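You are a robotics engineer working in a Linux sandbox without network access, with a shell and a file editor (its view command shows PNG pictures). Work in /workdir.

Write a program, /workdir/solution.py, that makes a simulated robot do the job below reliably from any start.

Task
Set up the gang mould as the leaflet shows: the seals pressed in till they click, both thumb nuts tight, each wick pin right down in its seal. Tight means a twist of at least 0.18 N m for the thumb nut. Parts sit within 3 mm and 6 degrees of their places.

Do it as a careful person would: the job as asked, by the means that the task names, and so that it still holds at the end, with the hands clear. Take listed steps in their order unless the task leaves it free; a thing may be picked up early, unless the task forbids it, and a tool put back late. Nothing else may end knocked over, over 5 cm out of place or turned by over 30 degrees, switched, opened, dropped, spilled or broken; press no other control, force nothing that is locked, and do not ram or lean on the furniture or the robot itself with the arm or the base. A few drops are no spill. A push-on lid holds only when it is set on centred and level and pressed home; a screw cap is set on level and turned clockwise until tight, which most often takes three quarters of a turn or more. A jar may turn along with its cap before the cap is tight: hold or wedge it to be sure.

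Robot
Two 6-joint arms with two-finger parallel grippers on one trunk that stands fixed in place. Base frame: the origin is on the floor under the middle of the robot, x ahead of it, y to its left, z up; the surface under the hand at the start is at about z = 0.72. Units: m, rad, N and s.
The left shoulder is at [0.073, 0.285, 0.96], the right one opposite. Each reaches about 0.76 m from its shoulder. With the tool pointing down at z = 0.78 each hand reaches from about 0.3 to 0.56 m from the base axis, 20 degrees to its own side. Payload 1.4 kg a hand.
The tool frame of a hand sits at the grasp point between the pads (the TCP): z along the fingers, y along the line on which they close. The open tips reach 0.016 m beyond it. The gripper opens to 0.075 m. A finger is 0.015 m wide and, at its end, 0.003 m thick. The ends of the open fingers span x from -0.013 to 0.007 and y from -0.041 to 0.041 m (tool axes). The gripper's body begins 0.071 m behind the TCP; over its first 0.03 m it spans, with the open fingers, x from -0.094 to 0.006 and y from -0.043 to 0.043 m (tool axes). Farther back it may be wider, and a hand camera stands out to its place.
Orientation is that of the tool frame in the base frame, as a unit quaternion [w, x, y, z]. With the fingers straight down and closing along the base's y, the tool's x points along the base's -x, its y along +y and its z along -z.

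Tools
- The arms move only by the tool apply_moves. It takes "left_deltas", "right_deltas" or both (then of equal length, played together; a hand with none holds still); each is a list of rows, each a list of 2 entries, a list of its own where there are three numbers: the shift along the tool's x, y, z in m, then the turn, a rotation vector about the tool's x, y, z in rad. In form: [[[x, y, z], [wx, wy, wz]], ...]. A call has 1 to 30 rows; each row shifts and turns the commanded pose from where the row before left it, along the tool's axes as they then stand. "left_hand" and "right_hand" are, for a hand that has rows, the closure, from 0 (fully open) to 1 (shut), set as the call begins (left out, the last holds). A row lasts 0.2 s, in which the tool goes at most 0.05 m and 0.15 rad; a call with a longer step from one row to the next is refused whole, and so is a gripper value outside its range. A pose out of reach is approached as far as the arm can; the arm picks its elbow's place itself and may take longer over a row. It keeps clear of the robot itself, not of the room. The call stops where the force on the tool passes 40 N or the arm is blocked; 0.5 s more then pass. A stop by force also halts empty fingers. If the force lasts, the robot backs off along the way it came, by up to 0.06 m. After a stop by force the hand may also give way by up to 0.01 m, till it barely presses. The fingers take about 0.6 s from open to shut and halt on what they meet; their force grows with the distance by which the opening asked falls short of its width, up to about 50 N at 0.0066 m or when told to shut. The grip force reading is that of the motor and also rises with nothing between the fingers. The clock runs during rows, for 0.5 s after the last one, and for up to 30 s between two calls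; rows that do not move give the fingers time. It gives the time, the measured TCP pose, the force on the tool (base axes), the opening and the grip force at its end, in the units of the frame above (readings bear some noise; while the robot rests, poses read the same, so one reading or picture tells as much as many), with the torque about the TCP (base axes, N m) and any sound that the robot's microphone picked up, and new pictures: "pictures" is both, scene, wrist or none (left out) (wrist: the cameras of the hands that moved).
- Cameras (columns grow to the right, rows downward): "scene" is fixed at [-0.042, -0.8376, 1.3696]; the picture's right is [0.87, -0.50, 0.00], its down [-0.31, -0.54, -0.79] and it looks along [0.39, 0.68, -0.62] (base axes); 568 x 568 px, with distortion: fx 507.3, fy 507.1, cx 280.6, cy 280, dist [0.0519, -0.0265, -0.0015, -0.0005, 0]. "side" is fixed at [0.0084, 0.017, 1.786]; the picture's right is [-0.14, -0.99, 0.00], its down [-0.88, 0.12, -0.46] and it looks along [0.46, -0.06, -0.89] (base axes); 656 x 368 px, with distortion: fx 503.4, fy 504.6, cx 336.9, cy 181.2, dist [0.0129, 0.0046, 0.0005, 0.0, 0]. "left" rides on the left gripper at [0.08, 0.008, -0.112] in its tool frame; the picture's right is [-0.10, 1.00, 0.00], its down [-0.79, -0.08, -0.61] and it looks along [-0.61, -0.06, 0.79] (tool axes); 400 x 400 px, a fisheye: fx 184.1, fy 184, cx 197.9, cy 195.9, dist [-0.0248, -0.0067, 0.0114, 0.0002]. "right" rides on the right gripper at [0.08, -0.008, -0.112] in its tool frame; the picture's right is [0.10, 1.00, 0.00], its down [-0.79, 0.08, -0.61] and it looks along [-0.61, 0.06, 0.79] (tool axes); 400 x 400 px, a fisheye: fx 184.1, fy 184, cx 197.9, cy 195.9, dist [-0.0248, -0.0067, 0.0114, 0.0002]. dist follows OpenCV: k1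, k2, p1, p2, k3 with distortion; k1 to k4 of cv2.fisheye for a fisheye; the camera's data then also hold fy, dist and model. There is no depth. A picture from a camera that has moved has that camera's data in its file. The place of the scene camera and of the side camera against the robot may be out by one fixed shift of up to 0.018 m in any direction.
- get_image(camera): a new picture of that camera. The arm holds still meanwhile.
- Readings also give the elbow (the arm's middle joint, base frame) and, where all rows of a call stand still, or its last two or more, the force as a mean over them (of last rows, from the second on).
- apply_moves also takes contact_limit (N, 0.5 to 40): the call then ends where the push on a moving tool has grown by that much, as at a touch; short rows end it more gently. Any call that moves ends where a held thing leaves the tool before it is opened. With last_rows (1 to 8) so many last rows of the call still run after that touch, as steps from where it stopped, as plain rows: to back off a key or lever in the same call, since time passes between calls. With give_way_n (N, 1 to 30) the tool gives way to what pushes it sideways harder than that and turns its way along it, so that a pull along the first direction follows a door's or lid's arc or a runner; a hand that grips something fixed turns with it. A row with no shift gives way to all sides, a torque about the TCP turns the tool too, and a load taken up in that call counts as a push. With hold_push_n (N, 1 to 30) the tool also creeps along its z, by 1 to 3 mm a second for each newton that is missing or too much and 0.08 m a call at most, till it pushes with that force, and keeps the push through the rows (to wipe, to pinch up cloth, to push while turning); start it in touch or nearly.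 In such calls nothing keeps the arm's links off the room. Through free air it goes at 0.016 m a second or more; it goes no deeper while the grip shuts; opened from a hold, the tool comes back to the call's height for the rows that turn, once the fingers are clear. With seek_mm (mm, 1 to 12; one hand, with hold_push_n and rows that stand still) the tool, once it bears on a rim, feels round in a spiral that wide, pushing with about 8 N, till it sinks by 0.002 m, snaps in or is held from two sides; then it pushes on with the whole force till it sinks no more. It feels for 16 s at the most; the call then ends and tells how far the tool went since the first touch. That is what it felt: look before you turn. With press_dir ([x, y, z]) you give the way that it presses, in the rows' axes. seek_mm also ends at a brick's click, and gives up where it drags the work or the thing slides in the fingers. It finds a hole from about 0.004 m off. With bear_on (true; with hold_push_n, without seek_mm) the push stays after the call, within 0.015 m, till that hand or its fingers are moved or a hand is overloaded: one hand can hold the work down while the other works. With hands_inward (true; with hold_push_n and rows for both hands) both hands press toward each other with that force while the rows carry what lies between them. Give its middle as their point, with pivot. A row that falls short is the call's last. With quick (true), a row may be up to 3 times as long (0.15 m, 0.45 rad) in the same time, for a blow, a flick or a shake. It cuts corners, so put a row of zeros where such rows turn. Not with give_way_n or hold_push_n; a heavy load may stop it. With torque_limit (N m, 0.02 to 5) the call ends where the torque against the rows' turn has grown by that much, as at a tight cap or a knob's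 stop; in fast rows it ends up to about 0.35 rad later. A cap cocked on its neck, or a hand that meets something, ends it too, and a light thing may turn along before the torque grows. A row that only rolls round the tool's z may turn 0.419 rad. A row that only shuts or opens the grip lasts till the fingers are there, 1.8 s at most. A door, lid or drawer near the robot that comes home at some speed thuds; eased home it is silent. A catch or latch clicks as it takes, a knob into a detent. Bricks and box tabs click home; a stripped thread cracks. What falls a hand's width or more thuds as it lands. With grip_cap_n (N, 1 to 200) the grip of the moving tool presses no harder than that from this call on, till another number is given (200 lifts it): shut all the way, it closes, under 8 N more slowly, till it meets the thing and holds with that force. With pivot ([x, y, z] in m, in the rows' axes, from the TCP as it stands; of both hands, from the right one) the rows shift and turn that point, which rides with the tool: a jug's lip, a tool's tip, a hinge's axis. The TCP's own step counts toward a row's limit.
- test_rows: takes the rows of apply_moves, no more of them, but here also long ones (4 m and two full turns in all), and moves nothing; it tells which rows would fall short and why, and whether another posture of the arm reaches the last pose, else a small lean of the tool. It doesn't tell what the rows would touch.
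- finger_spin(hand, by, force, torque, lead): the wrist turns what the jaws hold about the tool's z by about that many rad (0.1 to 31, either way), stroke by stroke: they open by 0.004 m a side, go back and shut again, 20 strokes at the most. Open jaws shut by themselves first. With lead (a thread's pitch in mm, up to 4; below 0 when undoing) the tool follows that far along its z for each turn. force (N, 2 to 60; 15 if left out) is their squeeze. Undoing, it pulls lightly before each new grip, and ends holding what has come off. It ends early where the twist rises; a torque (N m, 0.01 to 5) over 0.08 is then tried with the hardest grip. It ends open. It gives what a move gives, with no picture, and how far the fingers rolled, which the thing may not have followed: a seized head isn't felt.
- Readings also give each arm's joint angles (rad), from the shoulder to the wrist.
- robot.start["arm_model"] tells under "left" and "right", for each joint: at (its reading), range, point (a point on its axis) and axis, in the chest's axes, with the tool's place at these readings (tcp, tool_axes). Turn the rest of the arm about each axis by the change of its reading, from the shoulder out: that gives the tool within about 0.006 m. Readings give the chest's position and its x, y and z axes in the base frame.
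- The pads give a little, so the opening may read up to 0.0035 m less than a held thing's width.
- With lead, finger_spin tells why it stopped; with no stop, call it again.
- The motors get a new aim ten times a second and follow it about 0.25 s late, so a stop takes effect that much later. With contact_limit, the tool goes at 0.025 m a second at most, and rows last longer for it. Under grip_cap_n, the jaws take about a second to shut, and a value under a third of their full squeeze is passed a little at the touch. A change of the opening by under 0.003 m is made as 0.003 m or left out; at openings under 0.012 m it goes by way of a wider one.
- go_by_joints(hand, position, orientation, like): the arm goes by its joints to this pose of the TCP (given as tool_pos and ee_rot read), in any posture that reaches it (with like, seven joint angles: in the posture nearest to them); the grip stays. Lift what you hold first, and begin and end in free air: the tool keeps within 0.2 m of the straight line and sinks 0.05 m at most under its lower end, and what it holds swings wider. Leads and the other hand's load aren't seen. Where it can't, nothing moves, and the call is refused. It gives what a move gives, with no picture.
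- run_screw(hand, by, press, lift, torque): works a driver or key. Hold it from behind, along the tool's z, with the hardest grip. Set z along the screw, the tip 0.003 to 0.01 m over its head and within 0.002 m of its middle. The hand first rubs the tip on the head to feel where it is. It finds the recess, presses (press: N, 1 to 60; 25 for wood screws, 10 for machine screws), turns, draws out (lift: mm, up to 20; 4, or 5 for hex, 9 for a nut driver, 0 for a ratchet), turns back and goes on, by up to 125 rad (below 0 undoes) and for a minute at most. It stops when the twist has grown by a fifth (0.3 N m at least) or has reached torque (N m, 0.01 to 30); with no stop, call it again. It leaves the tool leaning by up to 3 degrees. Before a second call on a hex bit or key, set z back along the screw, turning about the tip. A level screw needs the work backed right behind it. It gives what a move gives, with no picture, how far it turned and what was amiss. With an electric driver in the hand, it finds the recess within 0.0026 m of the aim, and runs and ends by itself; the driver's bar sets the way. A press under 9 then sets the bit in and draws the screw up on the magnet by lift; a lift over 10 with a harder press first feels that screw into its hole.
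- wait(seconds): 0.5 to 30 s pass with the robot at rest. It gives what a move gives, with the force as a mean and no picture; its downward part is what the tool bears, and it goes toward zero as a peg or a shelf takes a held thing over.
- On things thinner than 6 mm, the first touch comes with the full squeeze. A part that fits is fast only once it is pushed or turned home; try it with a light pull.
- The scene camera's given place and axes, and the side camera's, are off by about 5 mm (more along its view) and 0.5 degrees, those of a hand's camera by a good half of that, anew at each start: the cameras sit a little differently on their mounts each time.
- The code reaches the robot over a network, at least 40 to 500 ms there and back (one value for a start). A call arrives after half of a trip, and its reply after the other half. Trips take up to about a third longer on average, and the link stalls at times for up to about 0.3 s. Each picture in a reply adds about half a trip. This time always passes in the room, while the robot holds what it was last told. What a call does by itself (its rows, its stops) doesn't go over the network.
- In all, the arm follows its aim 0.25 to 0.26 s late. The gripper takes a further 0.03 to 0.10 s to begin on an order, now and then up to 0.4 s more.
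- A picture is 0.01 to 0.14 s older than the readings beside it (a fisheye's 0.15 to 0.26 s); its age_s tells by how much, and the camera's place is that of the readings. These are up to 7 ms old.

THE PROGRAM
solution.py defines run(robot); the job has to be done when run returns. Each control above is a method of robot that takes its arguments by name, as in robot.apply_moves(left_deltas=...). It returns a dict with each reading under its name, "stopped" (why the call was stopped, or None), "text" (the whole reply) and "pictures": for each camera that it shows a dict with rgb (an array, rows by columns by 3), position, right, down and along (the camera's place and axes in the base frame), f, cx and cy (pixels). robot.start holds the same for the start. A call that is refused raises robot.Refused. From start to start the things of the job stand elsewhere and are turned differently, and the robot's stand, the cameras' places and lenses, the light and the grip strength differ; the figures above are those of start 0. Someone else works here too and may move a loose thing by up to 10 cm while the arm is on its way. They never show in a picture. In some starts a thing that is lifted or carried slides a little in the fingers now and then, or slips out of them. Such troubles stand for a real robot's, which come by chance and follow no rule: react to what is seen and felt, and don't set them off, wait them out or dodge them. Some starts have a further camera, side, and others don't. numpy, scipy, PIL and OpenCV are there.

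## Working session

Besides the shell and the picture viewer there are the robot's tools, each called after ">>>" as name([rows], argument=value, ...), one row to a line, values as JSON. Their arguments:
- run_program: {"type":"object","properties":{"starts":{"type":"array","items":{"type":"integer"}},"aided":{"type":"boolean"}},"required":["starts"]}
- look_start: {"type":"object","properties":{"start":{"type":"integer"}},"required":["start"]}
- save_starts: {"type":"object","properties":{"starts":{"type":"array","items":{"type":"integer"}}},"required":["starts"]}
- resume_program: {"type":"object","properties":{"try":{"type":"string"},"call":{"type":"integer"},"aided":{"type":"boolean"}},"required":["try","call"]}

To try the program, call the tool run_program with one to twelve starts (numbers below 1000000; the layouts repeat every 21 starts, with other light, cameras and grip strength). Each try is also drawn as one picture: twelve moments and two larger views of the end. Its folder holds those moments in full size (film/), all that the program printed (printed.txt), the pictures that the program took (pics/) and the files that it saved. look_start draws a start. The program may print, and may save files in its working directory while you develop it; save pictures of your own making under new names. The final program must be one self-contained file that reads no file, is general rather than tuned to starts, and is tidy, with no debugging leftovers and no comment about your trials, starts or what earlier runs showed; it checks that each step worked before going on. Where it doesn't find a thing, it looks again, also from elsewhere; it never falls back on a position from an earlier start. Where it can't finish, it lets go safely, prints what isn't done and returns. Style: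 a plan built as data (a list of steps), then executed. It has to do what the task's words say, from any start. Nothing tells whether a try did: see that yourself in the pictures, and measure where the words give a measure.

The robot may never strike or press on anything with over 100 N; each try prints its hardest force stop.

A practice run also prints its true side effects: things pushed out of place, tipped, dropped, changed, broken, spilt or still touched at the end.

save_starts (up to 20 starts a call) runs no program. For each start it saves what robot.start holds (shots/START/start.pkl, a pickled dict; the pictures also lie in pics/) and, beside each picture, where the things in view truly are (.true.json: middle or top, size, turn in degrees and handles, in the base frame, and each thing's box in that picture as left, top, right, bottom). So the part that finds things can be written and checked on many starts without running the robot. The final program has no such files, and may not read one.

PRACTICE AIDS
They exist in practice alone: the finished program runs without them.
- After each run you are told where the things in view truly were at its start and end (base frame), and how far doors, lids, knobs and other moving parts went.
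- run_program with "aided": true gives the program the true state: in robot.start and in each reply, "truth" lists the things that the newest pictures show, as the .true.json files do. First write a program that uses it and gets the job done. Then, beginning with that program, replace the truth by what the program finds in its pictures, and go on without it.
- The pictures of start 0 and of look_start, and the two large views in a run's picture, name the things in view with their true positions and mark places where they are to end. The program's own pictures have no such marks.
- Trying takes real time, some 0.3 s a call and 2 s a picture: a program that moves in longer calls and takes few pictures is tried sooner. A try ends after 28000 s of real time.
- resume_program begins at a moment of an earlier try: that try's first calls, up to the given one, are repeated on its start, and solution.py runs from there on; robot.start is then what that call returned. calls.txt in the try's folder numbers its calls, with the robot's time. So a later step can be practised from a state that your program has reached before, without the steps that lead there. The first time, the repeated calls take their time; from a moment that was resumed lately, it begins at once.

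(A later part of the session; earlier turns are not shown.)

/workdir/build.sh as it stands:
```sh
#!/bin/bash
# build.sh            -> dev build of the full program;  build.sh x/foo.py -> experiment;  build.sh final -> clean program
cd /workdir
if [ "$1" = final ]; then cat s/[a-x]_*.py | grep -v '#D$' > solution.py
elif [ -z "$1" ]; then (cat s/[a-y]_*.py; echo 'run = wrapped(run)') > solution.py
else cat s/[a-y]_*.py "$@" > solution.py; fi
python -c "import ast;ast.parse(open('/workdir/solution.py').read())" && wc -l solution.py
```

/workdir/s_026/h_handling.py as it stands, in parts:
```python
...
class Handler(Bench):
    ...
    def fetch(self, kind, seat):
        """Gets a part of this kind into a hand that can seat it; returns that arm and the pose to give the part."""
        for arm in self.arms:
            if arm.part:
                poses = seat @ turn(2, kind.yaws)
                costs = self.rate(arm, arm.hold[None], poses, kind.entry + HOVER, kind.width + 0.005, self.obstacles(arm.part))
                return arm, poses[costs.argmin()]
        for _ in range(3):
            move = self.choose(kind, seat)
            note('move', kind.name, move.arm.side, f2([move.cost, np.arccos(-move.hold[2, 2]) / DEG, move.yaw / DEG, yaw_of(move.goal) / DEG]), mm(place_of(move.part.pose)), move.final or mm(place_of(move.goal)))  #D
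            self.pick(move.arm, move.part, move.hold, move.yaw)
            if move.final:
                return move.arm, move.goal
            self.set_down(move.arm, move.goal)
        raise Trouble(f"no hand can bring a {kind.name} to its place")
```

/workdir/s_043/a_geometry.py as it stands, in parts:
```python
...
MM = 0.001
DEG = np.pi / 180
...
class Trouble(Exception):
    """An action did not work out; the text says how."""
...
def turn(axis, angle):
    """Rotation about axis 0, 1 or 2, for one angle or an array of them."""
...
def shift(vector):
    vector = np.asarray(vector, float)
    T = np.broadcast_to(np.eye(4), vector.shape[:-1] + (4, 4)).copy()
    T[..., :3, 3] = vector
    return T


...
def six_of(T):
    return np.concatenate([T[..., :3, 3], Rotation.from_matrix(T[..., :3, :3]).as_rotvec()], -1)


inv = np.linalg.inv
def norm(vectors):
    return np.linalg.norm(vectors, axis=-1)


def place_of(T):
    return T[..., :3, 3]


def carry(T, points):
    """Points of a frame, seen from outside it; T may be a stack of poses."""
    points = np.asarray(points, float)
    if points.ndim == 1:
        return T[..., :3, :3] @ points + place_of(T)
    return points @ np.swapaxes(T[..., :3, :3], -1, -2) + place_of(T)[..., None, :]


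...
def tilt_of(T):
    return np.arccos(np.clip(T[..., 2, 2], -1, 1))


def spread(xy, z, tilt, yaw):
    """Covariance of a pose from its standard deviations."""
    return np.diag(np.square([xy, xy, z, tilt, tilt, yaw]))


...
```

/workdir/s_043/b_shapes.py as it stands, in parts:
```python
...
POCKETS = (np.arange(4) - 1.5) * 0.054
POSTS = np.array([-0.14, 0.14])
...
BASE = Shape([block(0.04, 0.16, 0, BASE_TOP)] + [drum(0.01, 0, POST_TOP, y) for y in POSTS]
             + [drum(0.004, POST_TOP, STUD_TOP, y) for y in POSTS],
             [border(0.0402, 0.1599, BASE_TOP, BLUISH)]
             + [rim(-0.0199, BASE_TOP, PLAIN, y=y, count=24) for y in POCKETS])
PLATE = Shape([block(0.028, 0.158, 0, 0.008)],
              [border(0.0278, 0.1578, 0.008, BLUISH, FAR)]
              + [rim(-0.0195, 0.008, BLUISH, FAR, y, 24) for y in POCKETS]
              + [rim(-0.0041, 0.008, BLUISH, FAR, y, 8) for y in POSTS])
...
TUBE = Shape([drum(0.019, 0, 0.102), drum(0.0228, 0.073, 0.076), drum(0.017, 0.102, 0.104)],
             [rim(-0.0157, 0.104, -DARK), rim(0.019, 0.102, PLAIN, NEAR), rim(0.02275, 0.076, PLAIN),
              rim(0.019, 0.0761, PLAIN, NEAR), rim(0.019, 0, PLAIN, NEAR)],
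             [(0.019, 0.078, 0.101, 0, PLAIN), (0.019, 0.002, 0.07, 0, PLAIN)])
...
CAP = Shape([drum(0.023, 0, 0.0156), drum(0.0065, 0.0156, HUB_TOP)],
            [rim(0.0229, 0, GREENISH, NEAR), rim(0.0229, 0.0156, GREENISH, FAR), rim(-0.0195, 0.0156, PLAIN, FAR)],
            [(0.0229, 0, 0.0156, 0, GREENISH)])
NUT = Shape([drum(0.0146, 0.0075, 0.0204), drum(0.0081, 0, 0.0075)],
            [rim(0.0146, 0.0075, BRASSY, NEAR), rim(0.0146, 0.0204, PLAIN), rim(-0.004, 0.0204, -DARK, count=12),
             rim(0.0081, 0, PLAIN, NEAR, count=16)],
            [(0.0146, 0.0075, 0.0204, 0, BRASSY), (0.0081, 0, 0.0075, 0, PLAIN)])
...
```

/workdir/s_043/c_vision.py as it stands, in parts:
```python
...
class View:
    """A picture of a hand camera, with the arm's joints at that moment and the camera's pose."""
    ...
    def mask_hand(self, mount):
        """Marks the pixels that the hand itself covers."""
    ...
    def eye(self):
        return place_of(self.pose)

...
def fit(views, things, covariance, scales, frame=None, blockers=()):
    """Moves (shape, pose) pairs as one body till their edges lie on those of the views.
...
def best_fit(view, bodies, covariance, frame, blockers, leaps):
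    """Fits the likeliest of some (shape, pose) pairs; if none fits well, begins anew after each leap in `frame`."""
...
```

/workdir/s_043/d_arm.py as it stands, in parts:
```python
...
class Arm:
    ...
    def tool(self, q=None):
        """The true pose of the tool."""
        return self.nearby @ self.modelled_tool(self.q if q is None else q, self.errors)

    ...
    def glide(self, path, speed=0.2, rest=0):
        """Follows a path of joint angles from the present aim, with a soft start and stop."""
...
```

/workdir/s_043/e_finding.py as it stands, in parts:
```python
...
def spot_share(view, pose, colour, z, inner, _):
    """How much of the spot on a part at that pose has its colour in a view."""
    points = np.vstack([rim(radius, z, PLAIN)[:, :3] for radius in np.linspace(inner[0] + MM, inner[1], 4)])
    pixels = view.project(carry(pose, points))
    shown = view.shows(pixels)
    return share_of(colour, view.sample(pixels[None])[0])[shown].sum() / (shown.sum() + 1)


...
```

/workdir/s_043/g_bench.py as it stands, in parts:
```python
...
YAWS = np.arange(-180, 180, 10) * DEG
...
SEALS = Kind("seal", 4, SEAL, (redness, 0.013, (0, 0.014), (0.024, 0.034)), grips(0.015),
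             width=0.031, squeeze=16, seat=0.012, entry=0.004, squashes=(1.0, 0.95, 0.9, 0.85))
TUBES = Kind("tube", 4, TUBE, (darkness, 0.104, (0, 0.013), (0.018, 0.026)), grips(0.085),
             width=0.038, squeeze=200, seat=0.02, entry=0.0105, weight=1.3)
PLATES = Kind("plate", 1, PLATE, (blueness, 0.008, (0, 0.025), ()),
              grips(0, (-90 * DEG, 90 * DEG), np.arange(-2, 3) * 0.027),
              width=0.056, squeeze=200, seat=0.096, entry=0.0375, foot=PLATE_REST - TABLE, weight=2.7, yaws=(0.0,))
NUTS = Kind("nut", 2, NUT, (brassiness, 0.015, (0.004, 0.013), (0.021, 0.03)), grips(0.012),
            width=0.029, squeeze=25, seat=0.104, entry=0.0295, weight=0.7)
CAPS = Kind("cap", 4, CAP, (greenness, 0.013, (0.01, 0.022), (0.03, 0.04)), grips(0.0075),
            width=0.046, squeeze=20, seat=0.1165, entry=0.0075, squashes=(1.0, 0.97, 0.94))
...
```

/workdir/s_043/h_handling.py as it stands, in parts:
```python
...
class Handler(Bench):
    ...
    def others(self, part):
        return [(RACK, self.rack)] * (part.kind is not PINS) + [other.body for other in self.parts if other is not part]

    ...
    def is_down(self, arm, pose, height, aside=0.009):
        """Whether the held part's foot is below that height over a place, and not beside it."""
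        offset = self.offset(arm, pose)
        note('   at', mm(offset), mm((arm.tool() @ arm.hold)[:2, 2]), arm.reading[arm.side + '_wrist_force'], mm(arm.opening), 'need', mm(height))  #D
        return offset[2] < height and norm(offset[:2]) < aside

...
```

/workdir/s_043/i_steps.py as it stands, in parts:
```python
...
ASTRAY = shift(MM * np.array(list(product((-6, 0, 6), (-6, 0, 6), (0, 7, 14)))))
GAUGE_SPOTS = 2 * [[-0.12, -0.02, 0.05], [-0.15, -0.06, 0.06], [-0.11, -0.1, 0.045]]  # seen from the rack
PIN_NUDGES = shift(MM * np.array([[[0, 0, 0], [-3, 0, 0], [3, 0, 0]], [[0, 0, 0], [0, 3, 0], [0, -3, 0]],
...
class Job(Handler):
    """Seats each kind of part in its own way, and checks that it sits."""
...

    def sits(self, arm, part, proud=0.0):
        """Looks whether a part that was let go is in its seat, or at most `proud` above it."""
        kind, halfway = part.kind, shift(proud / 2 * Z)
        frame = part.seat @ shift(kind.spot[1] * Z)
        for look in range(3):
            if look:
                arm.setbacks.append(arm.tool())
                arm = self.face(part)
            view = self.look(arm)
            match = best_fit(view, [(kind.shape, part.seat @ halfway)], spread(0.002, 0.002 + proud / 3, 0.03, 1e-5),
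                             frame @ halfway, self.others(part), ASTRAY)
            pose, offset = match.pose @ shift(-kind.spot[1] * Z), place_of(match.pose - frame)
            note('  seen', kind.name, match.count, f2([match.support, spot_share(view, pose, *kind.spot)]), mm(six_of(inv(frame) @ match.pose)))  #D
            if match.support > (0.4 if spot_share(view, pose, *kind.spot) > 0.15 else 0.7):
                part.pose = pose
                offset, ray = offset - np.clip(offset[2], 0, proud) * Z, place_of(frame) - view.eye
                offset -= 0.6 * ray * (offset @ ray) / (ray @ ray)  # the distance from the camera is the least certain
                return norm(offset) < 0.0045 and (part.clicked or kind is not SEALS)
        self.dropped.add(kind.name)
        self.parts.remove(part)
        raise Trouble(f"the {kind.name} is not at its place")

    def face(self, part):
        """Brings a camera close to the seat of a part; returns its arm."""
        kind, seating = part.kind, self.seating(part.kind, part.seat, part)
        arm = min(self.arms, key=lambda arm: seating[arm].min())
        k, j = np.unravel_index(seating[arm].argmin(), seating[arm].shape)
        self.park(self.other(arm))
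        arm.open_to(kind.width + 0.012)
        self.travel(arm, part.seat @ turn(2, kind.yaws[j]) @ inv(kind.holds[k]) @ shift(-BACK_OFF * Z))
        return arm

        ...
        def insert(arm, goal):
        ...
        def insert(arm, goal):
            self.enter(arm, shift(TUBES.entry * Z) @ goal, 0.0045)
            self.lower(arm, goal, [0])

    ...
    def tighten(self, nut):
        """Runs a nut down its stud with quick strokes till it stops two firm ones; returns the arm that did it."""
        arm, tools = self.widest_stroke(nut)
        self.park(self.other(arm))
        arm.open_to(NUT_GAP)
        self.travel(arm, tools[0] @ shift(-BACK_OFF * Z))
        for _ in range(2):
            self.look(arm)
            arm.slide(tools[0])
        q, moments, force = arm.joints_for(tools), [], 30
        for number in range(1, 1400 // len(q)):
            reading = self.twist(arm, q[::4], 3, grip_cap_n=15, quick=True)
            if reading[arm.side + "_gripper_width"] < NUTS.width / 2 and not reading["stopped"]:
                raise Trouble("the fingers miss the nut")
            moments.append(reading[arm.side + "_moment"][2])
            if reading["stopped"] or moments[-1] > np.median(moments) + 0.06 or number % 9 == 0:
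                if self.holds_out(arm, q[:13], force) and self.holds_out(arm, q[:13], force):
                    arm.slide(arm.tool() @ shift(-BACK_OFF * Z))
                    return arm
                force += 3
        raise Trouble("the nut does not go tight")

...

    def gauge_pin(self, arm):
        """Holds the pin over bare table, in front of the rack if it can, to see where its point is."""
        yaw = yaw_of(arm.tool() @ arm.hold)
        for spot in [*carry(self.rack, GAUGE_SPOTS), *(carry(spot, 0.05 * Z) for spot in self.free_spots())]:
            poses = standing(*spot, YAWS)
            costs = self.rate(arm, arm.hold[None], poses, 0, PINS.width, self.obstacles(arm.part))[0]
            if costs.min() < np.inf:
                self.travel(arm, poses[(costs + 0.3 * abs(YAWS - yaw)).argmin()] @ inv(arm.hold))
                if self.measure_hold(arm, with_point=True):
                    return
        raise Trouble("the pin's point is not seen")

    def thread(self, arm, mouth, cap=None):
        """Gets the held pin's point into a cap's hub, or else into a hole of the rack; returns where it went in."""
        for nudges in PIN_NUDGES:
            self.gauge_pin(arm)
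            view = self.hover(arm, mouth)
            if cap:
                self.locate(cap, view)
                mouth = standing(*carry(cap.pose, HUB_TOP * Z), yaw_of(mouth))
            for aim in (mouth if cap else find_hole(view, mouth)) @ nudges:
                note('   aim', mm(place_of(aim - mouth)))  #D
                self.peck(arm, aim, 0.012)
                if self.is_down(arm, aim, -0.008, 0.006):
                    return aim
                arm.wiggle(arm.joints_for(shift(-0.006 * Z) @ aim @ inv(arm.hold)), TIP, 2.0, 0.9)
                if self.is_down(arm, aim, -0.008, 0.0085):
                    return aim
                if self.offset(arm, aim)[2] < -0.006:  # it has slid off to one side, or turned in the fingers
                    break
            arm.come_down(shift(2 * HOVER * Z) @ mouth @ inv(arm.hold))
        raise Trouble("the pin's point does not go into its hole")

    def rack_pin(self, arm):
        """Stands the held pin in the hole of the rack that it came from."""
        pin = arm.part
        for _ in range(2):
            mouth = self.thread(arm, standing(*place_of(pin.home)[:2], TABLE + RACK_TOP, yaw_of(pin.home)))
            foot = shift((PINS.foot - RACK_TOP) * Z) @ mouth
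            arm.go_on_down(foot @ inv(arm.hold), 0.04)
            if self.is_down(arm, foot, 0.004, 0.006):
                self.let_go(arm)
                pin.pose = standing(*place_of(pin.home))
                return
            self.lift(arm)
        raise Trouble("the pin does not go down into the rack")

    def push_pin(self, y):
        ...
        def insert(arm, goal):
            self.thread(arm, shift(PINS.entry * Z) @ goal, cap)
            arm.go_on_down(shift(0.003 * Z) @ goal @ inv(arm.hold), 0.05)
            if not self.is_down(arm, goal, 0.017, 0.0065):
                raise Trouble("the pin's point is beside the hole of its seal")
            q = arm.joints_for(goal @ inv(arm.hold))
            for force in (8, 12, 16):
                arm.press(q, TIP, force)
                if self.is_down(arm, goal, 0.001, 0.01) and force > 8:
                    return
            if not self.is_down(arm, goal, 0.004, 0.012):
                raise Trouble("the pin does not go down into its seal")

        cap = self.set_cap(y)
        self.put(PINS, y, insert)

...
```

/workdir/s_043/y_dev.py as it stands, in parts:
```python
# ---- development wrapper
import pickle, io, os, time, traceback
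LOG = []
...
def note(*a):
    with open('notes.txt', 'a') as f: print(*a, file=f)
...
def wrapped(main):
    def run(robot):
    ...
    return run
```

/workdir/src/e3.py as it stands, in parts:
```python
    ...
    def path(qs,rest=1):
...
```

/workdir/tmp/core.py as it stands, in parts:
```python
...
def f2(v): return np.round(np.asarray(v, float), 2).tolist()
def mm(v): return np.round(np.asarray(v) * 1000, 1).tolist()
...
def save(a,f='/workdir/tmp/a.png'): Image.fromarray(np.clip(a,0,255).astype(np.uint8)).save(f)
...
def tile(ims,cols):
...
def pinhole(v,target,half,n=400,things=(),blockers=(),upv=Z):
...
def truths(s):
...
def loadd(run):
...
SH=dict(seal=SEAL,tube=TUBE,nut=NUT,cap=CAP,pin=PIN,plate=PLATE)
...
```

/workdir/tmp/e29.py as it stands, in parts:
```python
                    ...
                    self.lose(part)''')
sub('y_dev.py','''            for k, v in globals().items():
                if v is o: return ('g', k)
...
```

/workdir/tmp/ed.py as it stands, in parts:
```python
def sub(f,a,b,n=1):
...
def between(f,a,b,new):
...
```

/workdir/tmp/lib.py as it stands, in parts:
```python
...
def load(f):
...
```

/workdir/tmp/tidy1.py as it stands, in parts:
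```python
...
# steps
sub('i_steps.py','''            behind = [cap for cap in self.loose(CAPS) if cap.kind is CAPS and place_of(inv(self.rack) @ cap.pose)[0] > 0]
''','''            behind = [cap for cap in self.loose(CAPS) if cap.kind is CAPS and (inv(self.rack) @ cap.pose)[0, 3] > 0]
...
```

```bash
cd /workdir && for r in 039_start195 040_start182 041_start193; do echo $r; grep -E "^drag|aim|   at |TROUBLE|let go" runs/$r/notes.txt | cut -c1-150 | head -24; done; grep -h -B1 -A1 "snap" runs/038*/notes.txt | grep -c "snap"; ls shots | tr '\n' ' '; cat runs/043_start216/pics/774_right.json
```

```text
039_start195
drag [3.23, 55.0, -10.0, 30.0] [568.4, -355.4, 724.0] [[172.1, 3.9, 0.0], [55.0, -140.0, 0.0], [-45.0, -150.0, 0.0]]
   aim [0.0, 0.0, 0.0]
   at [9.8, 0.0, 1.5] [-32.5, -0.8] [-0.6, -0.1, 2.4] 11.8 need -8.0
   at [9.3, 3.9, 1.9] [-19.8, 0.3] [13.4, -0.3, 2.5] 11.8 need -8.0
   aim [-2.6, -1.5, 0.0]
   at [1.3, -0.8, -9.3] [-3.5, 0.7] [0.3, 0.5, 0.3] 11.8 need -8.0
   aim [-2.0, 0.5, 0.0]
   at [-1.7, 0.5, -11.4] [6.7, -3.4] [0.1, -0.3, 1.2] 11.8 need -8.0
   at [-2.0, 0.4, -0.2] [8.3, -4.4] [-0.1, -0.6, 1.3] 11.8 need 4.0
   let go 20.0 [21.9, 23.4, 24.8, 26.3, 27.8, 29.2]
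TROUBLE 579 set cap 4 on its tube the cap is not where it was
   at [-0.4, -1.5, -8.8] [10.6, 0.2] [2.9, 1.6, 0.8] 44.1 need -4.0
   at [-0.1, -1.6, -1.7] [5.6, -3.1] [3.1, 2.1, 1.9] 44.1 need 3.0
   let go 20.0 [10.2, 9.9, 9.2, 7.7, 6.2, 4.7]
040_start182
drag [1.96, 45.0, 0.0, 0.0] [611.7, -244.8, 724.0] [[96.4, -5.7, 0.0], [55.0, -140.0, 0.0], [-45.0, -150.0, 0.0]]
   aim [0.0, 0.0, 0.0]
   at [1.1, 0.8, -10.5] [-3.3, 0.2] [1.9, -0.6, 0.6] 11.4 need -8.0
   aim [-3.0, 0.5, 0.0]
   at [6.2, 1.4, -3.4] [-19.2, -5.1] [-0.3, 0.6, 2.7] 11.4 need -8.0
   at [3.6, 2.2, -3.6] [-13.1, -1.0] [1.4, 0.1, 3.7] 11.7 need -8.0
   aim [-6.0, 0.2, 0.0]
   at [4.0, -0.4, -8.9] [-10.8, 1.3] [-1.7, -0.4, 0.9] 11.7 need -8.0
   at [4.6, 0.2, 4.6] [-13.5, 1.3] [-1.1, 0.1, 0.3] 11.7 need 4.0
   aim [-2.0, -0.5, 0.0]
   at [0.9, -0.3, -11.9] [-1.5, 2.1] [-1.7, -0.6, 1.7] 11.7 need -8.0
   at [1.3, -0.3, 0.5] [-3.3, 2.0] [0.6, 0.4, 0.4] 11.7 need 4.0
   let go 20.0 [16.8, 18.3, 19.7, 21.2, 22.7, 24.2]
   at [-1.9, -0.9, -7.2] [2.9, 6.0] [-0.8, 0.7, -0.4] 44.1 need -4.0
   at [-2.2, 0.0, -0.8] [-0.6, 4.1] [-5.8, -3.3, 1.3] 44.1 need 3.0
   let go 20.0 [4.4, 4.3, 4.3, 4.4, 4.5, 4.8]
041_start193
drag [2.16, 45.0, 0.0, 0.0] [595.7, -316.0, 724.0] [[102.1, 32.5, 0.0], [55.0, -140.0, 0.0], [-45.0, -150.0, 0.0]]
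   aim [0.0, 0.0, 0.0]
   at [7.4, -0.0, -0.6] [-25.3, 3.1] [2.0, 0.2, 1.5] 11.5 need -8.0
   at [6.3, 1.4, -0.7] [-14.3, -2.9] [12.1, 0.2, 3.7] 11.5 need -8.0
   aim [-3.0, 0.0, 0.0]
   at [1.9, 0.8, -7.8] [-8.3, -3.8] [-5.2, -0.2, -0.3] 11.5 need -8.0
   at [-11.4, -0.9, -18.9] [41.5, -5.5] [-3.3, 0.8, 0.7] 11.5 need -8.0
TROUBLE 549 set cap 4 on its tube the cap is not where it was
   aim [0.0, 0.5, 0.0]
   at [-1.0, -1.1, -11.5] [1.3, -0.5] [-6.3, 0.2, 0.4] 11.5 need -8.0
   at [-0.3, -0.6, 0.9] [-1.3, 0.3] [0.3, 0.4, 0.6] 11.5 need 4.0
   let go 20.0 [15.1, 16.6, 18.1, 19.6, 21.1, 22.6]
drag [2.38, 45.0, 30.0, -20.0] [596.0, -270.4, 724.0] [[92.8, 32.9, 0.0], [55.0, -140.0, 0.0], [-45.0, -150.0, 0.0]]
   aim [0.0, 0.0, 0.0]
   at [-0.3, -0.1, -10.1] [-5.4, -2.6] [2.7, -0.2, -0.1] 11.8 need -8.0
   aim [3.0, 1.0, 0.0]
   at [-1.5, -0.1, -13.7] [3.9, -2.9] [0.6, -0.3, 0.2] 11.8 need -8.0
   at [-1.2, 0.3, 0.7] [6.2, -4.1] [0.0, 1.0, 0.9] 11.8 need 4.0
   let go 20.0 [9.4, 10.8, 11.9, 13.0, 14.2, 15.4]
   at [-0.9, -2.1, -7.6] [7.5, -3.0] [-4.3, -1.4, 1.1] 43.8 need -4.0
   at [-0.7, -1.2, -0.2] [6.4, -4.3] [0.0, -0.3, 2.6] 43.8 need 3.0
   let go 20.0 [7.0, 7.1, 7.2, 7.3, 7.6, 6.5]
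48
0 1 10 11 12 13 14 15 16 17 18 19 2 20 21 22 23 24 25 26 27 28 29 3 30 31 32 33 34 35 36 37 38 39 4 5 6 7 8 9 {"position": [0.3207, 0.0882, 0.987], "right": [-0.0529, 0.991, -0.1222], "down": [-0.3061, 0.1004, 0.9467], "along": [0.9505, 0.0875, 0.298], "f": 184.1, "cx": 197.9, "cy": 195.9, "fy": 184.0, "dist": [-0.0248, -0.0067, 0.0114, 0.0002], "model": "fisheye", "age_s": 0.207}
```

>>> save_starts(starts=[216])

```text
shots/216: start.pkl, pics/000_scene.true.json, pics/000_right.true.json, pics/000_left.true.json, pics/000_side.true.json
```

```bash
cd /workdir && cat > tmp/perch.py <<'EOF'
exec(open('/workdir/tmp/core.py').read())
T={}
for f in glob.glob('shots/216/pics/*.true.json'):
    J=json.load(open(f)); 
    for t in (J if isinstance(J,list) else J.get('things',J.values())): T[t['name']]=t
b=[t for n,t in T.items() if 'base' in n][0]; print(b)
EOF
python tmp/perch.py; sed -n 40,60p tmp/core.py
```

```text
    out={}
    for f in glob.glob('/workdir/shots/%d/pics/*.true.json'%(s%21)):
        T=json.load(open(f)); T=T['things'] if isinstance(T,dict) else T
        for t in T: out[(t['name'],tuple(t['centre']))]=t
    return list(out.values())
def gauge(s,plate):
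    t=[t for t in truths(s) if t['name']=='clamp plate'][0]
    return plate@inv(standing(*t['centre'][:2],PLATE_REST,(t['yaw']+90)*DEG))
def loadd(run):
    out={}
    if os.path.exists(run+'/dev.pkl'): rows=pickle.load(open(run+'/dev.pkl','rb'))
    else:
        rows=[]; f=open(run+'/views.pk','rb')
        while f.peek(1):
            r=pickle.load(f)
            for k in ('rgb','clear'): r[1][k]=cv2.imdecode(r[1][k],-1)
            rows.append(r)
    for n,d,mount,parts,base in rows:
        v=object.__new__(View); v.__dict__=d; v.mount=mount; v.parts=parts; v.base=base; v.tool=v.pose@inv(mount); out[n]=v
    return out
SH=dict(seal=SEAL,tube=TUBE,nut=NUT,cap=CAP,pin=PIN,plate=PLATE)Traceback (most recent call last):
  File "/workdir/tmp/perch.py", line 6, in <module>
    b=[t for n,t in T.items() if 'base' in n][0]; print(b)
      ~~~~~~~~~~~~~~~~~~~~~~~~~~~~~~~~~~~~~~~^^^
IndexError: list index out of range
```

```bash
cd /workdir && python -c "
exec(open('/workdir/tmp/core.py').read())
for t in truths(216): print(t['name'],t['centre'],t.get('yaw'))
"; grep -l . runs/0*_start{6,27,48,69,90,111,132,153,174,195}/views.pk 2>/dev/null
```

```text
mould tube [0.525, 0.241, 0.772] 93.0
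centring cap [0.329, -0.359, 0.729] -65.0
wick pin [0.559, -0.216, 0.797] -90.0
mould tube [0.524, 0.321, 0.772] -110.0
centring cap [0.318, -0.236, 0.729] 54.0
wick pin [0.559, -0.262, 0.797] -90.0
mould tube [0.259, 0.102, 0.772] -44.0
centring cap [0.734, -0.274, 0.729] 19.0
wick pin [0.56, -0.307, 0.797] -90.0
mould tube [0.298, 0.386, 0.772] -60.0
centring cap [0.272, -0.042, 0.729] 3.0
wick pin [0.561, -0.354, 0.797] -90.0
clamp plate [0.34, 0.015, 0.736] -90.0
tip seal [0.295, 0.245, 0.729] -111.0
tip seal [0.38, 0.368, 0.729] -90.0
tip seal [0.369, 0.241, 0.729] 173.0
runs/021_start69/views.pk
runs/028_start132/views.pk
runs/029_start153/views.pk
runs/038_start195/views.pk
runs/039_start195/views.pk
```

```bash
cd /workdir && cat > tmp/perch.py <<'EOF'
exec(open('/workdir/tmp/core.py').read())
D=loadd('runs/038_start195'); last=D[max(D)]; base=last.base
seat=lambda k,y: base@shift([0,y,k.seat])
ims=[]
def leaps(ways):
    return np.array([turn(2,a)@shift([d*MM,0,h*MM])@turn(1,t*DEG)@turn(2,-a) for a in np.arange(8)*np.pi/4 for d,h,t in ways])
PERCHED=leaps([(3,3,11),(8,3,18),(13,3,26)])
for n,op in ((762,0.0115),(774,0.0115),(784,0.032)):
    J=json.load(open(f'runs/043_start216/pics/{n}_right.json')); J['rgb']=np.array(Image.open(f'runs/043_start216/pics/{n}_right.png').convert('RGB'))
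    v=View(J,'right',last.q,op); v.mask_hand(last.mount)
    P=np.eye(4); P[:3,:3]=np.array([J['right'],J['down'],J['along']]).T; u,_,w=np.linalg.svd(P[:3,:3]); P[:3,:3]=u@w; P[:3,3]=J['position']
    marks=[(BASE,base),(PLATE,seat(PLATES,0))]+[(TUBE,seat(TUBES,y)) for y in POCKETS]+[(CAP,seat(CAPS,y)) for y in POCKETS[:3]]+[(NUT,seat(NUTS,y)) for y in POSTS]
    best=None
    for dx,dy,dz in product((-.012,0,.012),(-.012,0,.012),(-.015,-.005,.005)):
        v.pose=shift([dx,dy,dz])@P
        m=fit([v],marks,spread(.008,.008,.03,.03),(8,6,5,4,3,2,1.5,1),v.pose,marks+[(CAP,seat(CAPS,POCKETS[3]))])
        if best is None or m.support*m.count>best[0]: best=(m.support*m.count,m.support,v.pose@inv(m.pose)@v.pose)
    v.pose=best[2]; print(n,'sight',best[:2],mm(place_of(v.pose-P)))
    s=seat(CAPS,POCKETS[3]); frame=s@shift(0.013*Z)
    for name,L in (('astray',ASTRAY),('both',np.vstack([ASTRAY,PERCHED]))):
        t=time.time(); m=best_fit(v,[(CAP,s)],spread(0.002,0.002,0.03,1e-5),frame,marks,L)
        pose=m.pose@shift(-0.013*Z)
        print('  ',name,m.count,f2(m.support),f2(spot_share(v,pose,*CAPS.spot)),mm(place_of(m.pose-frame)),f2(tilt_of(pose)/DEG),f2(time.time()-t))
        ims.append(pinhole(v,place_of(frame),0.06,400,[(CAP,pose)]+marks,marks))
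save(tile(ims,6)[:, :2400] if 0 else tile(ims[0::2]+ims[1::2],3))
EOF
python tmp/perch.py
```

```text
762 sight (np.float64(54.0), np.float64(0.7941176470588235)) [-13.8, -5.0, -5.9]
   astray 30 1.0 0.93 [-1.4, 2.8, -1.2] 0.62 0.01
   both 30 1.0 0.93 [-1.4, 2.8, -1.2] 0.62 0.02
774 sight (np.float64(89.0), np.float64(0.664179104477612)) [-6.1, -9.0, -6.1]
   astray 41 0.51 0.85 [1.0, -2.3, 1.2] 0.35 0.38
   both 33 0.91 0.83 [-3.0, -3.1, 2.3] 11.59 0.71
784 sight (np.float64(609.0), np.float64(0.7302158273381295)) [-3.2, -17.0, -6.2]
   astray 54 0.35 0.99 [0.1, -0.9, 0.8] 1.29 0.45
   both 57 0.91 0.97 [-13.2, -1.1, 2.0] 26.22 0.82
```

View /workdir/tmp/a.png

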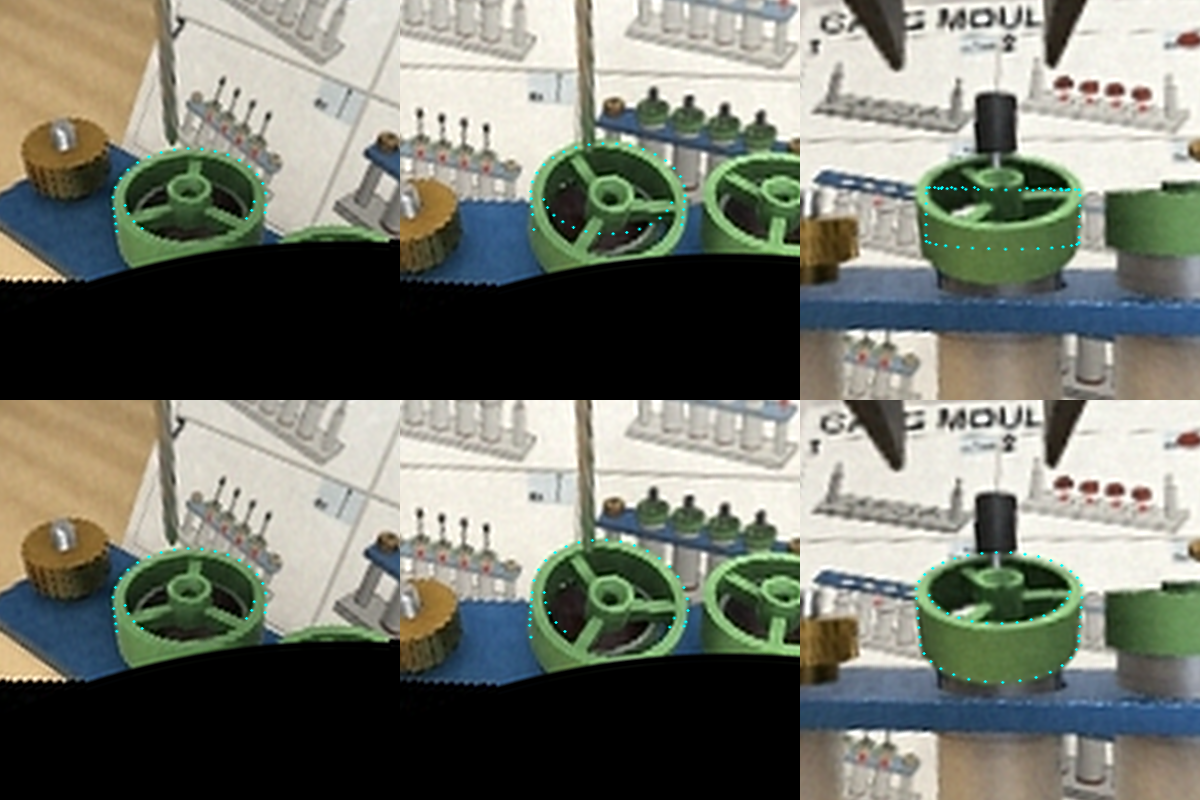

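```bash
cd /workdir && python - <<'EOF'
import glob,re,ast,numpy as np,collections
R=collections.defaultdict(list)
for f in glob.glob('runs/03[2-9]_start*/notes.txt')+glob.glob('runs/02[89]_start*/notes.txt'):
    for l in open(f):
        if l.startswith('  seen'):
            k=l.split()[1]; v=[ast.literal_eval(x) for x in re.findall(r'\[[^\]]*\]',l)]
            if len(v)>=2 and len(v[0])==2 and v[0][0]>0.4: R[k].append([v[0][0],np.linalg.norm(v[1][:3]),np.hypot(*v[1][3:5])/17.45])
for k,r in R.items(): print(k,len(r)); print(np.round(np.percentile(r,[0,1,5,50,95,99,100],axis=0).T,2))
EOF
grep -h "need" runs/038*/notes.txt | head -0; cat tmp/ed.py; cat tmp/dry.py | head -60
```

```text
seal 198
[[ 0.41  0.53  0.58  0.71  0.81  0.83  0.83]
 [ 0.24  0.36  0.5   1.29  2.55  3.17 10.7 ]
 [ 0.06  0.08  0.11  0.35  0.72  0.92  2.69]]
tube 192
[[0.71 0.75 0.79 0.9  0.94 0.96 0.96]
 [0.1  0.24 0.32 0.91 2.32 2.75 2.99]
 [0.02 0.07 0.11 0.36 0.95 1.42 2.05]]
plate 48
[[0.82 0.86 0.91 0.98 1.   1.   1.  ]
 [0.22 0.23 0.26 0.86 1.89 2.49 2.76]
 [0.04 0.06 0.1  0.42 1.93 2.56 3.03]]
nut 192
[[0.42 0.43 0.49 0.7  0.8  0.83 0.86]
 [0.14 0.24 0.48 3.57 8.13 8.8  9.3 ]
 [0.03 0.05 0.12 0.53 1.35 1.63 1.79]]
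cap 190
[[0.6  0.69 0.77 0.89 0.96 0.98 0.98]
 [0.14 0.24 0.37 0.94 1.6  1.93 2.07]
 [0.04 0.08 0.17 0.52 1.05 1.41 1.96]]
pin 190
[[0.42 0.46 0.56 0.79 0.96 1.   1.  ]
 [0.47 0.83 1.03 1.56 2.36 6.81 9.77]
 [0.02 0.03 0.1  0.26 0.62 0.78 0.81]]
def sub(f,a,b,n=1):
    f='/workdir/s/'+f; s=open(f).read(); assert s.count(a)>=1,(f,a); open(f,'w').write(s.replace(a,b) if n==0 else s.replace(a,b,n))
def between(f,a,b,new):
    "replaces from the start of a up to (not including) b; b=None: to the end"
    f='/workdir/s/'+f; s=open(f).read(); i=s.index(a); j=len(s) if b is None else s.index(b,i+1); open(f,'w').write(s[:i]+new+s[j:])
# dry run of the plan on true layouts with an ideal arm and blind (always agreeing) vision: dry.py layout...
import sys,pickle,os,glob,json,time,numpy as np
src=open('/workdir/solution.py').read(); log=pickle.load(open('/workdir/runs/007_start9/log.pkl','rb')); D='/workdir/tmp/rp%s'%sys.argv[1]; os.makedirs(D,exist_ok=True); os.chdir(D)
exec(src)
def fit(views,things,cov,scales,frame=None,blockers=()): return Match(things[0][1] if frame is None else frame,cov.copy(),100,1.)
def sight(*a,**k): return None
def pull_to_rod_end(*a): return 0
def spot_share(*a): return 1
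def keep_view(v): pass
def checkpoint(*a): pass
View.mask_hand=lambda *a:None
def note(*a):
    if not a[0].startswith(' '): OUT.append(a)
def truths(s):
    out={}
    for f in glob.glob('/workdir/shots/%d/pics/*.true.json'%(s%21)):
        for t in json.load(open(f))['things']: out[(t['name'],tuple(t['centre']))]=t
    return list(out.values())
class Fake:
    class Refused(Exception): pass
    n=0
    start=dict(log[36][2]); last=dict(start); pics={**log[35][2]['pictures'],**[e for e in log[1:] if 'left' in e[2].get('pictures',{})][0][2]['pictures']}
    def __getattr__(s,name):
        def f(**kw):
            r=dict(s.last); r['stopped']=None; r['text']=''; s.n+=1
            for h in SHOULDER:
                if h+'_deltas' in kw:
                    arm=sys._getframe(1).f_locals['self']; T=forward(h,arm.command); k=3 if kw.get('quick') else 1
                    for row in kw[h+'_deltas']: assert norm(row[0])<=.05*k and norm(row[1])<=.15*k,row
                    frames=[]; fr=sys._getframe(2)
                    while fr: frames.append(fr); fr=fr.f_back
                    names=[f.f_code.co_name for f in frames]
                    if 'press' in names and 'press_seal' in names and 'insert' in names: r['text']='heard: snap'
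                    if names[1]=='play' and 'press' not in names:
                        T=forward(h,np.array(frames[2].f_locals['q'] if 'wiggle' in names else frames[1].f_locals['aims'][-1])); x,y,z,w=Rotation.from_matrix(T[:3,:3]).as_quat(); r[h+'_ee_rot']=[w,x,y,z]; r[h+'_tool_pos']=place_of(T)
                    r['pictures']=s.pics; r['clock']+=.2*len(kw[h+'_deltas'])+.5
                    if 'torque_limit' in kw: r['stopped']='the torque grew'
                    if arm.closure<1: r[h+'_gripper_width']=.075*(1-arm.closure)
                    elif 'grip' in names and 'pick' in names: r[h+'_gripper_width']=[f.f_locals['kind'].width for f in frames if 'kind' in f.f_locals][0]
            s.last=r; return r
        return f
import signal
def alarm(*a): raise KeyError("timeout "+"".join(traceback.format_stack()[-7:-1]))
signal.signal(signal.SIGALRM,alarm)
for s in map(int,sys.argv[1:]):
    signal.alarm(70); np.random.seed(s)
    OUT=[]; t0=time.time(); robot=Fake(); job=Job(robot); T=truths(s); K={'tip seal':SEALS,'mould tube':TUBES,'centring cap':CAPS}
    for a in job.arms:
        a.errors=0*a.errors; a.aim=a.command=posture(a,*PARK); a.play([a.aim])
    p=[t for t in T if t['name']=='clamp plate'][0]['centre']; job.rest=standing(*p[:2],PLATE_REST); job.base=standing(p[0]+.135,p[1]); job.rack=job.base@shift([.085,-.3,0])
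    job.leaflet=job.base@shift([.13 if s==0 else .105,0,0])@LEAFLET_LEAN
    job.parts=[Part(PLATES,job.rest)]+[Part(PINS,job.rack@shift([0,y,.004])) for y in RACK_HOLES]+[Part(K[t['name']],standing(*t['centre'][:2])) for t in T if t['name'] in K]
    for kind,n,side in ((SEALS,4,1),(TUBES,4,1),(CAPS,4,-1),(NUTS,2,-1)):
        while sum(q.kind is kind for q in job.parts)<n:
            xy=np.array([np.random.uniform(.28,.5),side*np.random.uniform(.2,.5)])
            if min(sh.distance(carry(inv(ps),[*xy,.73])) for sh,ps in job.obstacles())>.05: job.parts.append(Part(kind,standing(*xy)))
    try:
        for step in PLAN[1:]: step.action(job,*step.arguments)
    except Exception as e: OUT.append(("FAIL",step.text,str(e),[f.name for f in traceback.extract_tb(e.__traceback__)][1:]))
    line_=[]
```

```bash
cd /workdir && python - <<'EOF'
import sys; sys.path.insert(0,'tmp')
from ed import *
sub('i_steps.py','''GAUGE_SPOTS = ''','''PERCHED = np.array([turn(2, side) @ shift([out * MM, 0, 0.003]) @ turn(1, tilt * DEG) @ turn(2, -side)
                    for side in YAWS[::4] for out, tilt in ((3, 11), (8, 18), (13, 26))])  # a cap on its tube's rim
GAUGE_SPOTS = ''')
between('i_steps.py','    def sits(self','    def face(self','''    def in_seat(self, part, view, proud=0.0):
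        """Whether a view shows a part level in its seat, or at most `proud` above it; None if it is not seen there."""
        kind, halfway = part.kind, shift(proud / 2 * Z)
        frame = part.seat @ shift(kind.spot[1] * Z)
        match = best_fit(view, [(kind.shape, part.seat @ halfway)], spread(0.002, 0.002 + proud / 3, 0.03, 1e-5),
                         frame @ halfway, self.others(part), np.vstack([ASTRAY] + [PERCHED] * (kind is CAPS)))
        pose, offset = match.pose @ shift(-kind.spot[1] * Z), place_of(match.pose - frame)
        note('  seen', kind.name, match.count, f2([match.support, spot_share(view, pose, *kind.spot)]), mm(six_of(inv(frame) @ match.pose)), sys._getframe(2).f_code.co_name)  #D
        if match.support <= (0.4 if spot_share(view, pose, *kind.spot) > 0.15 else 0.7):
            return None
        part.pose = pose
        offset, ray = offset - np.clip(offset[2], 0, proud) * Z, place_of(frame) - view.eye
        offset -= 0.6 * ray * (offset @ ray) / (ray @ ray)  # the distance from the camera is the least certain
        return norm(offset) < 0.0045 and tilt_of(pose) < 6 * DEG

    def sits(self, arm, part, proud=0.0):
        """Looks, if need be from several sides, whether a part that was let go sits right."""
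        for look in range(3):
            if look:
                arm.setbacks.append(arm.tool())
                arm = self.face(part)
            seated = self.in_seat(part, self.look(arm), proud)
            if seated is not None:
                return seated and (part.clicked or part.kind is not SEALS)
        self.dropped.add(part.kind.name)
        self.parts.remove(part)
        raise Trouble(f"the {part.kind.name} is not at its place")

''')
sub('i_steps.py','''    def gauge_pin(self, arm):''','''    def check_cap(self, cap, view):
        """Makes sure that a pin has not pushed a seated cap askew."""
        if cap.seated and not self.in_seat(cap, view):
            cap.seated = False
            raise Trouble("the cap is askew on its tube")

    def gauge_pin(self, arm):''')
sub('i_steps.py','''            if cap:
                self.locate(cap, view)
''','''            if cap:
                self.check_cap(cap, view)
                self.locate(cap, view)
''')
sub('i_steps.py','''        if cap.seated and not self.in_seat(cap, view):
            cap.seated = False
            raise Trouble("the cap is askew on its tube")
''','''        cap.seated, cap.pose = bool(self.in_seat(cap, view)), cap.seat
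        if not cap.seated:
            raise Trouble("the cap is askew on its tube")
''')
sub('i_steps.py','''            if cap:
                self.check_cap(cap, view)
                self.locate(cap, view)
''','''            if cap and cap.seated:
                self.check_cap(cap, view)
            if cap:
                self.locate(cap, view)
''')
sub('i_steps.py','''                if self.is_down(arm, goal, 0.001, 0.01) and force > 8:
                    return
            if not self.is_down(arm, goal, 0.004, 0.012):
                raise Trouble("the pin does not go down into its seal")
''','''                if self.is_down(arm, goal, 0.001, 0.01) and force > 8:
                    break
            if not self.is_down(arm, goal, 0.004, 0.012):
                raise Trouble("the pin does not go down into its seal")
            arm.glide([arm.q])
            self.check_cap(cap, self.look(arm))
''')
sub('i_steps.py','''        for _ in range(2):
            mouth = self.thread(''','''        for _ in range(3):
            mouth = self.thread(''')
sub('i_steps.py','self.is_down(arm, foot, 0.004, 0.006)','self.is_down(arm, foot, 0.01, 0.008)')
sub('y_dev.py','import pickle, io,','import sys, pickle, io,')
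EOF
cat > x/exp_sab.py <<'EOF'
_locate = Job.locate
_done = []
def locate(self, part, view, least=0.42):
    _locate(self, part, view, least)
    if part.kind is CAPS and part.seated and not any(p is part for p in _done):
        _done.append(part)
        a = np.random.default_rng(int(self.robot.clock * 10)).uniform(0, 2 * np.pi)
        if len(_done) != 2:
            part.pose = shift(0.0095 * np.array([np.cos(a), np.sin(a), 0])) @ part.pose
            note('SABOTAGE', f2(a / DEG))
Job.locate = locate
run = wrapped(run)
EOF
cat > tmp/capchk2.py <<'EOF'
exec(open('/workdir/tmp/core.py').read())
rows=[]
for run in sorted(glob.glob('runs/038_start*')+glob.glob('runs/032_start*')):
    L=open(run+'/notes.txt').read().split('\n'); D=loadd(run); pin=False
    for i,l in enumerate(L):
        if l.startswith(('move','drag')): pin=l.startswith('move pin')
        if l.startswith('   look'): n=int(l.split()[1])
        if pin and l.startswith('   locate cap'):
            v=D[n]; bodies=[(k,SH[k],p) for k,p in v.parts]
            tip=place_of(min((p for k,s,p in bodies if k=='pin'),key=lambda p:-p[2,3]))
            y=POCKETS[np.argmin([norm((place_of(v.base@shift([0,y,0]))-tip)[:2]) for y in POCKETS])]
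            seat=v.base@shift([0,y,CAPS.seat]); me=min((b for b in bodies if b[0]=='cap'),key=lambda b:norm(place_of(b[2]-seat)))
            frame=seat@shift(0.013*Z)
            m=best_fit(v,[(CAP,seat)],spread(0.002,0.002,0.03,1e-5),frame,[(s,p) for k,s,p in bodies if p is not me[2]],np.vstack([ASTRAY,PERCHED]))
            pose,off=m.pose@shift(-0.013*Z),place_of(m.pose-frame); ray=place_of(frame)-v.eye; o2=off-0.6*ray*(off@ray)/(ray@ray)
            sh=spot_share(v,pose,*CAPS.spot)
            rows.append([m.count,m.support,sh,norm(o2)*1e3,tilt_of(pose)/DEG,np.arccos(-v.tool[2,2])/DEG])
            if m.support<0.6 or norm(o2)>0.0025 or sh<0.3 or rows[-1][4]>3: print(run,n,f2(rows[-1]))
print(len(rows)); print(np.percentile(rows,[0,5,50,95,100],axis=0))
EOF
python tmp/capchk2.py; ./build.sh && python tmp/dry.py 6 14 | cut -c1-400
```

```text
runs/032_start161 588 [46.0, 0.91, 0.72, 11.21, 25.57, 57.82]
94
[[15.      0.8364  0.4382  0.118   0.026  14.1253]
 [54.      0.8704  0.5782  0.1541  0.0745 18.9078]
 [54.      0.9259  0.7133  0.4267  0.4002 29.756 ]
 [56.      0.9639  0.8029  0.9981  1.1186 48.7042]
 [56.      1.      0.8755 11.2061 25.566  67.5158]]
2338 solution.py
6 880 32 sL1.1/30 sL0.4/15 sL0.3/10 sL0.2/5 tR0.2/10 tL0.5/20 tL0.3/15 tL0.2/5 pL0.7/20 nR0.2/10 nR1.7/40 cL0.3/10 cR0.8/25 cR0.6/20 ('drag', [3.47, 60.0, 0.0, 30.0], [560.0, -354.0, 724.0], [[174.0, 11.0, 0.0], [55.0, -140.0, 0.0], [-45.0, -150.0, 0.0]]) cR0.4/10 pR2.0/45 pR1.5/35 pR1.1/30 pR0.8/25
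14 890 33 sL1.3/35 sL0.7/25 sL0.5/20 sL0.4/0 tL1.2/35 tL0.9/30 tL0.7/25 tL2.1/45 pL2.0/30 nR0.4/15 nR0.9/5> nL0.4/15 cL0.6/20 cR1.3/30 cR0.9/25 ('drag', [2.17, 45.0, 0.0, 0.0], [610.0, -308.0, 724.0], [[96.0, -1.0, 0.0], [55.0, -140.0, 0.0], [-45.0, -150.0, 0.0]]) cR0.7/20 pR2.5/50 pR2.0/45 pR1.6/40 pR1.3/35
```

```bash
cd /workdir && grep -n -E "look 588|TROUBLE" runs/032_start161/notes.txt | cut -c1-150; python -c "
exec(open('/workdir/tmp/core.py').read())
D=loadd('runs/032_start161'); v=D[588]; save(pinhole(v,carry(v.base,[0,0.054,0.13]),0.09,500))"
```

```text
453:TROUBLE 578 push wick pin 1 down into its seal the pin does not go down into its seal
462:   look 588 None
465:TROUBLE 588 push wick pin 1 down into its seal the cap is not where it was
487:TROUBLE 615 push wick pin 1 down into its seal the cap is not at its place
506:TROUBLE 652 push wick pin 1 down into its seal no cap is in sight
525:TROUBLE 690 push wick pin 1 down into its seal no cap is in sight
```

View /workdir/tmp/a.png

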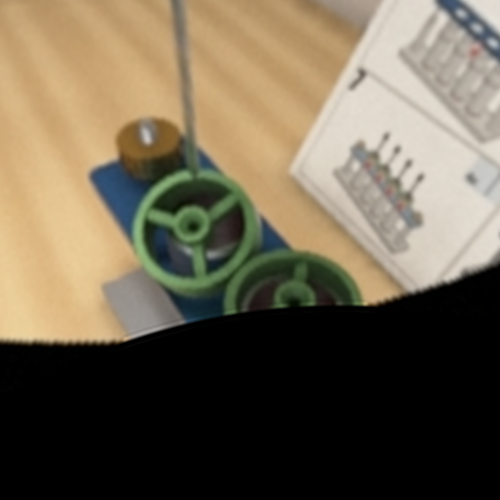

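```bash
cd /workdir && ./build.sh x/exp_sab.py
```

```text
2349 solution.py
```

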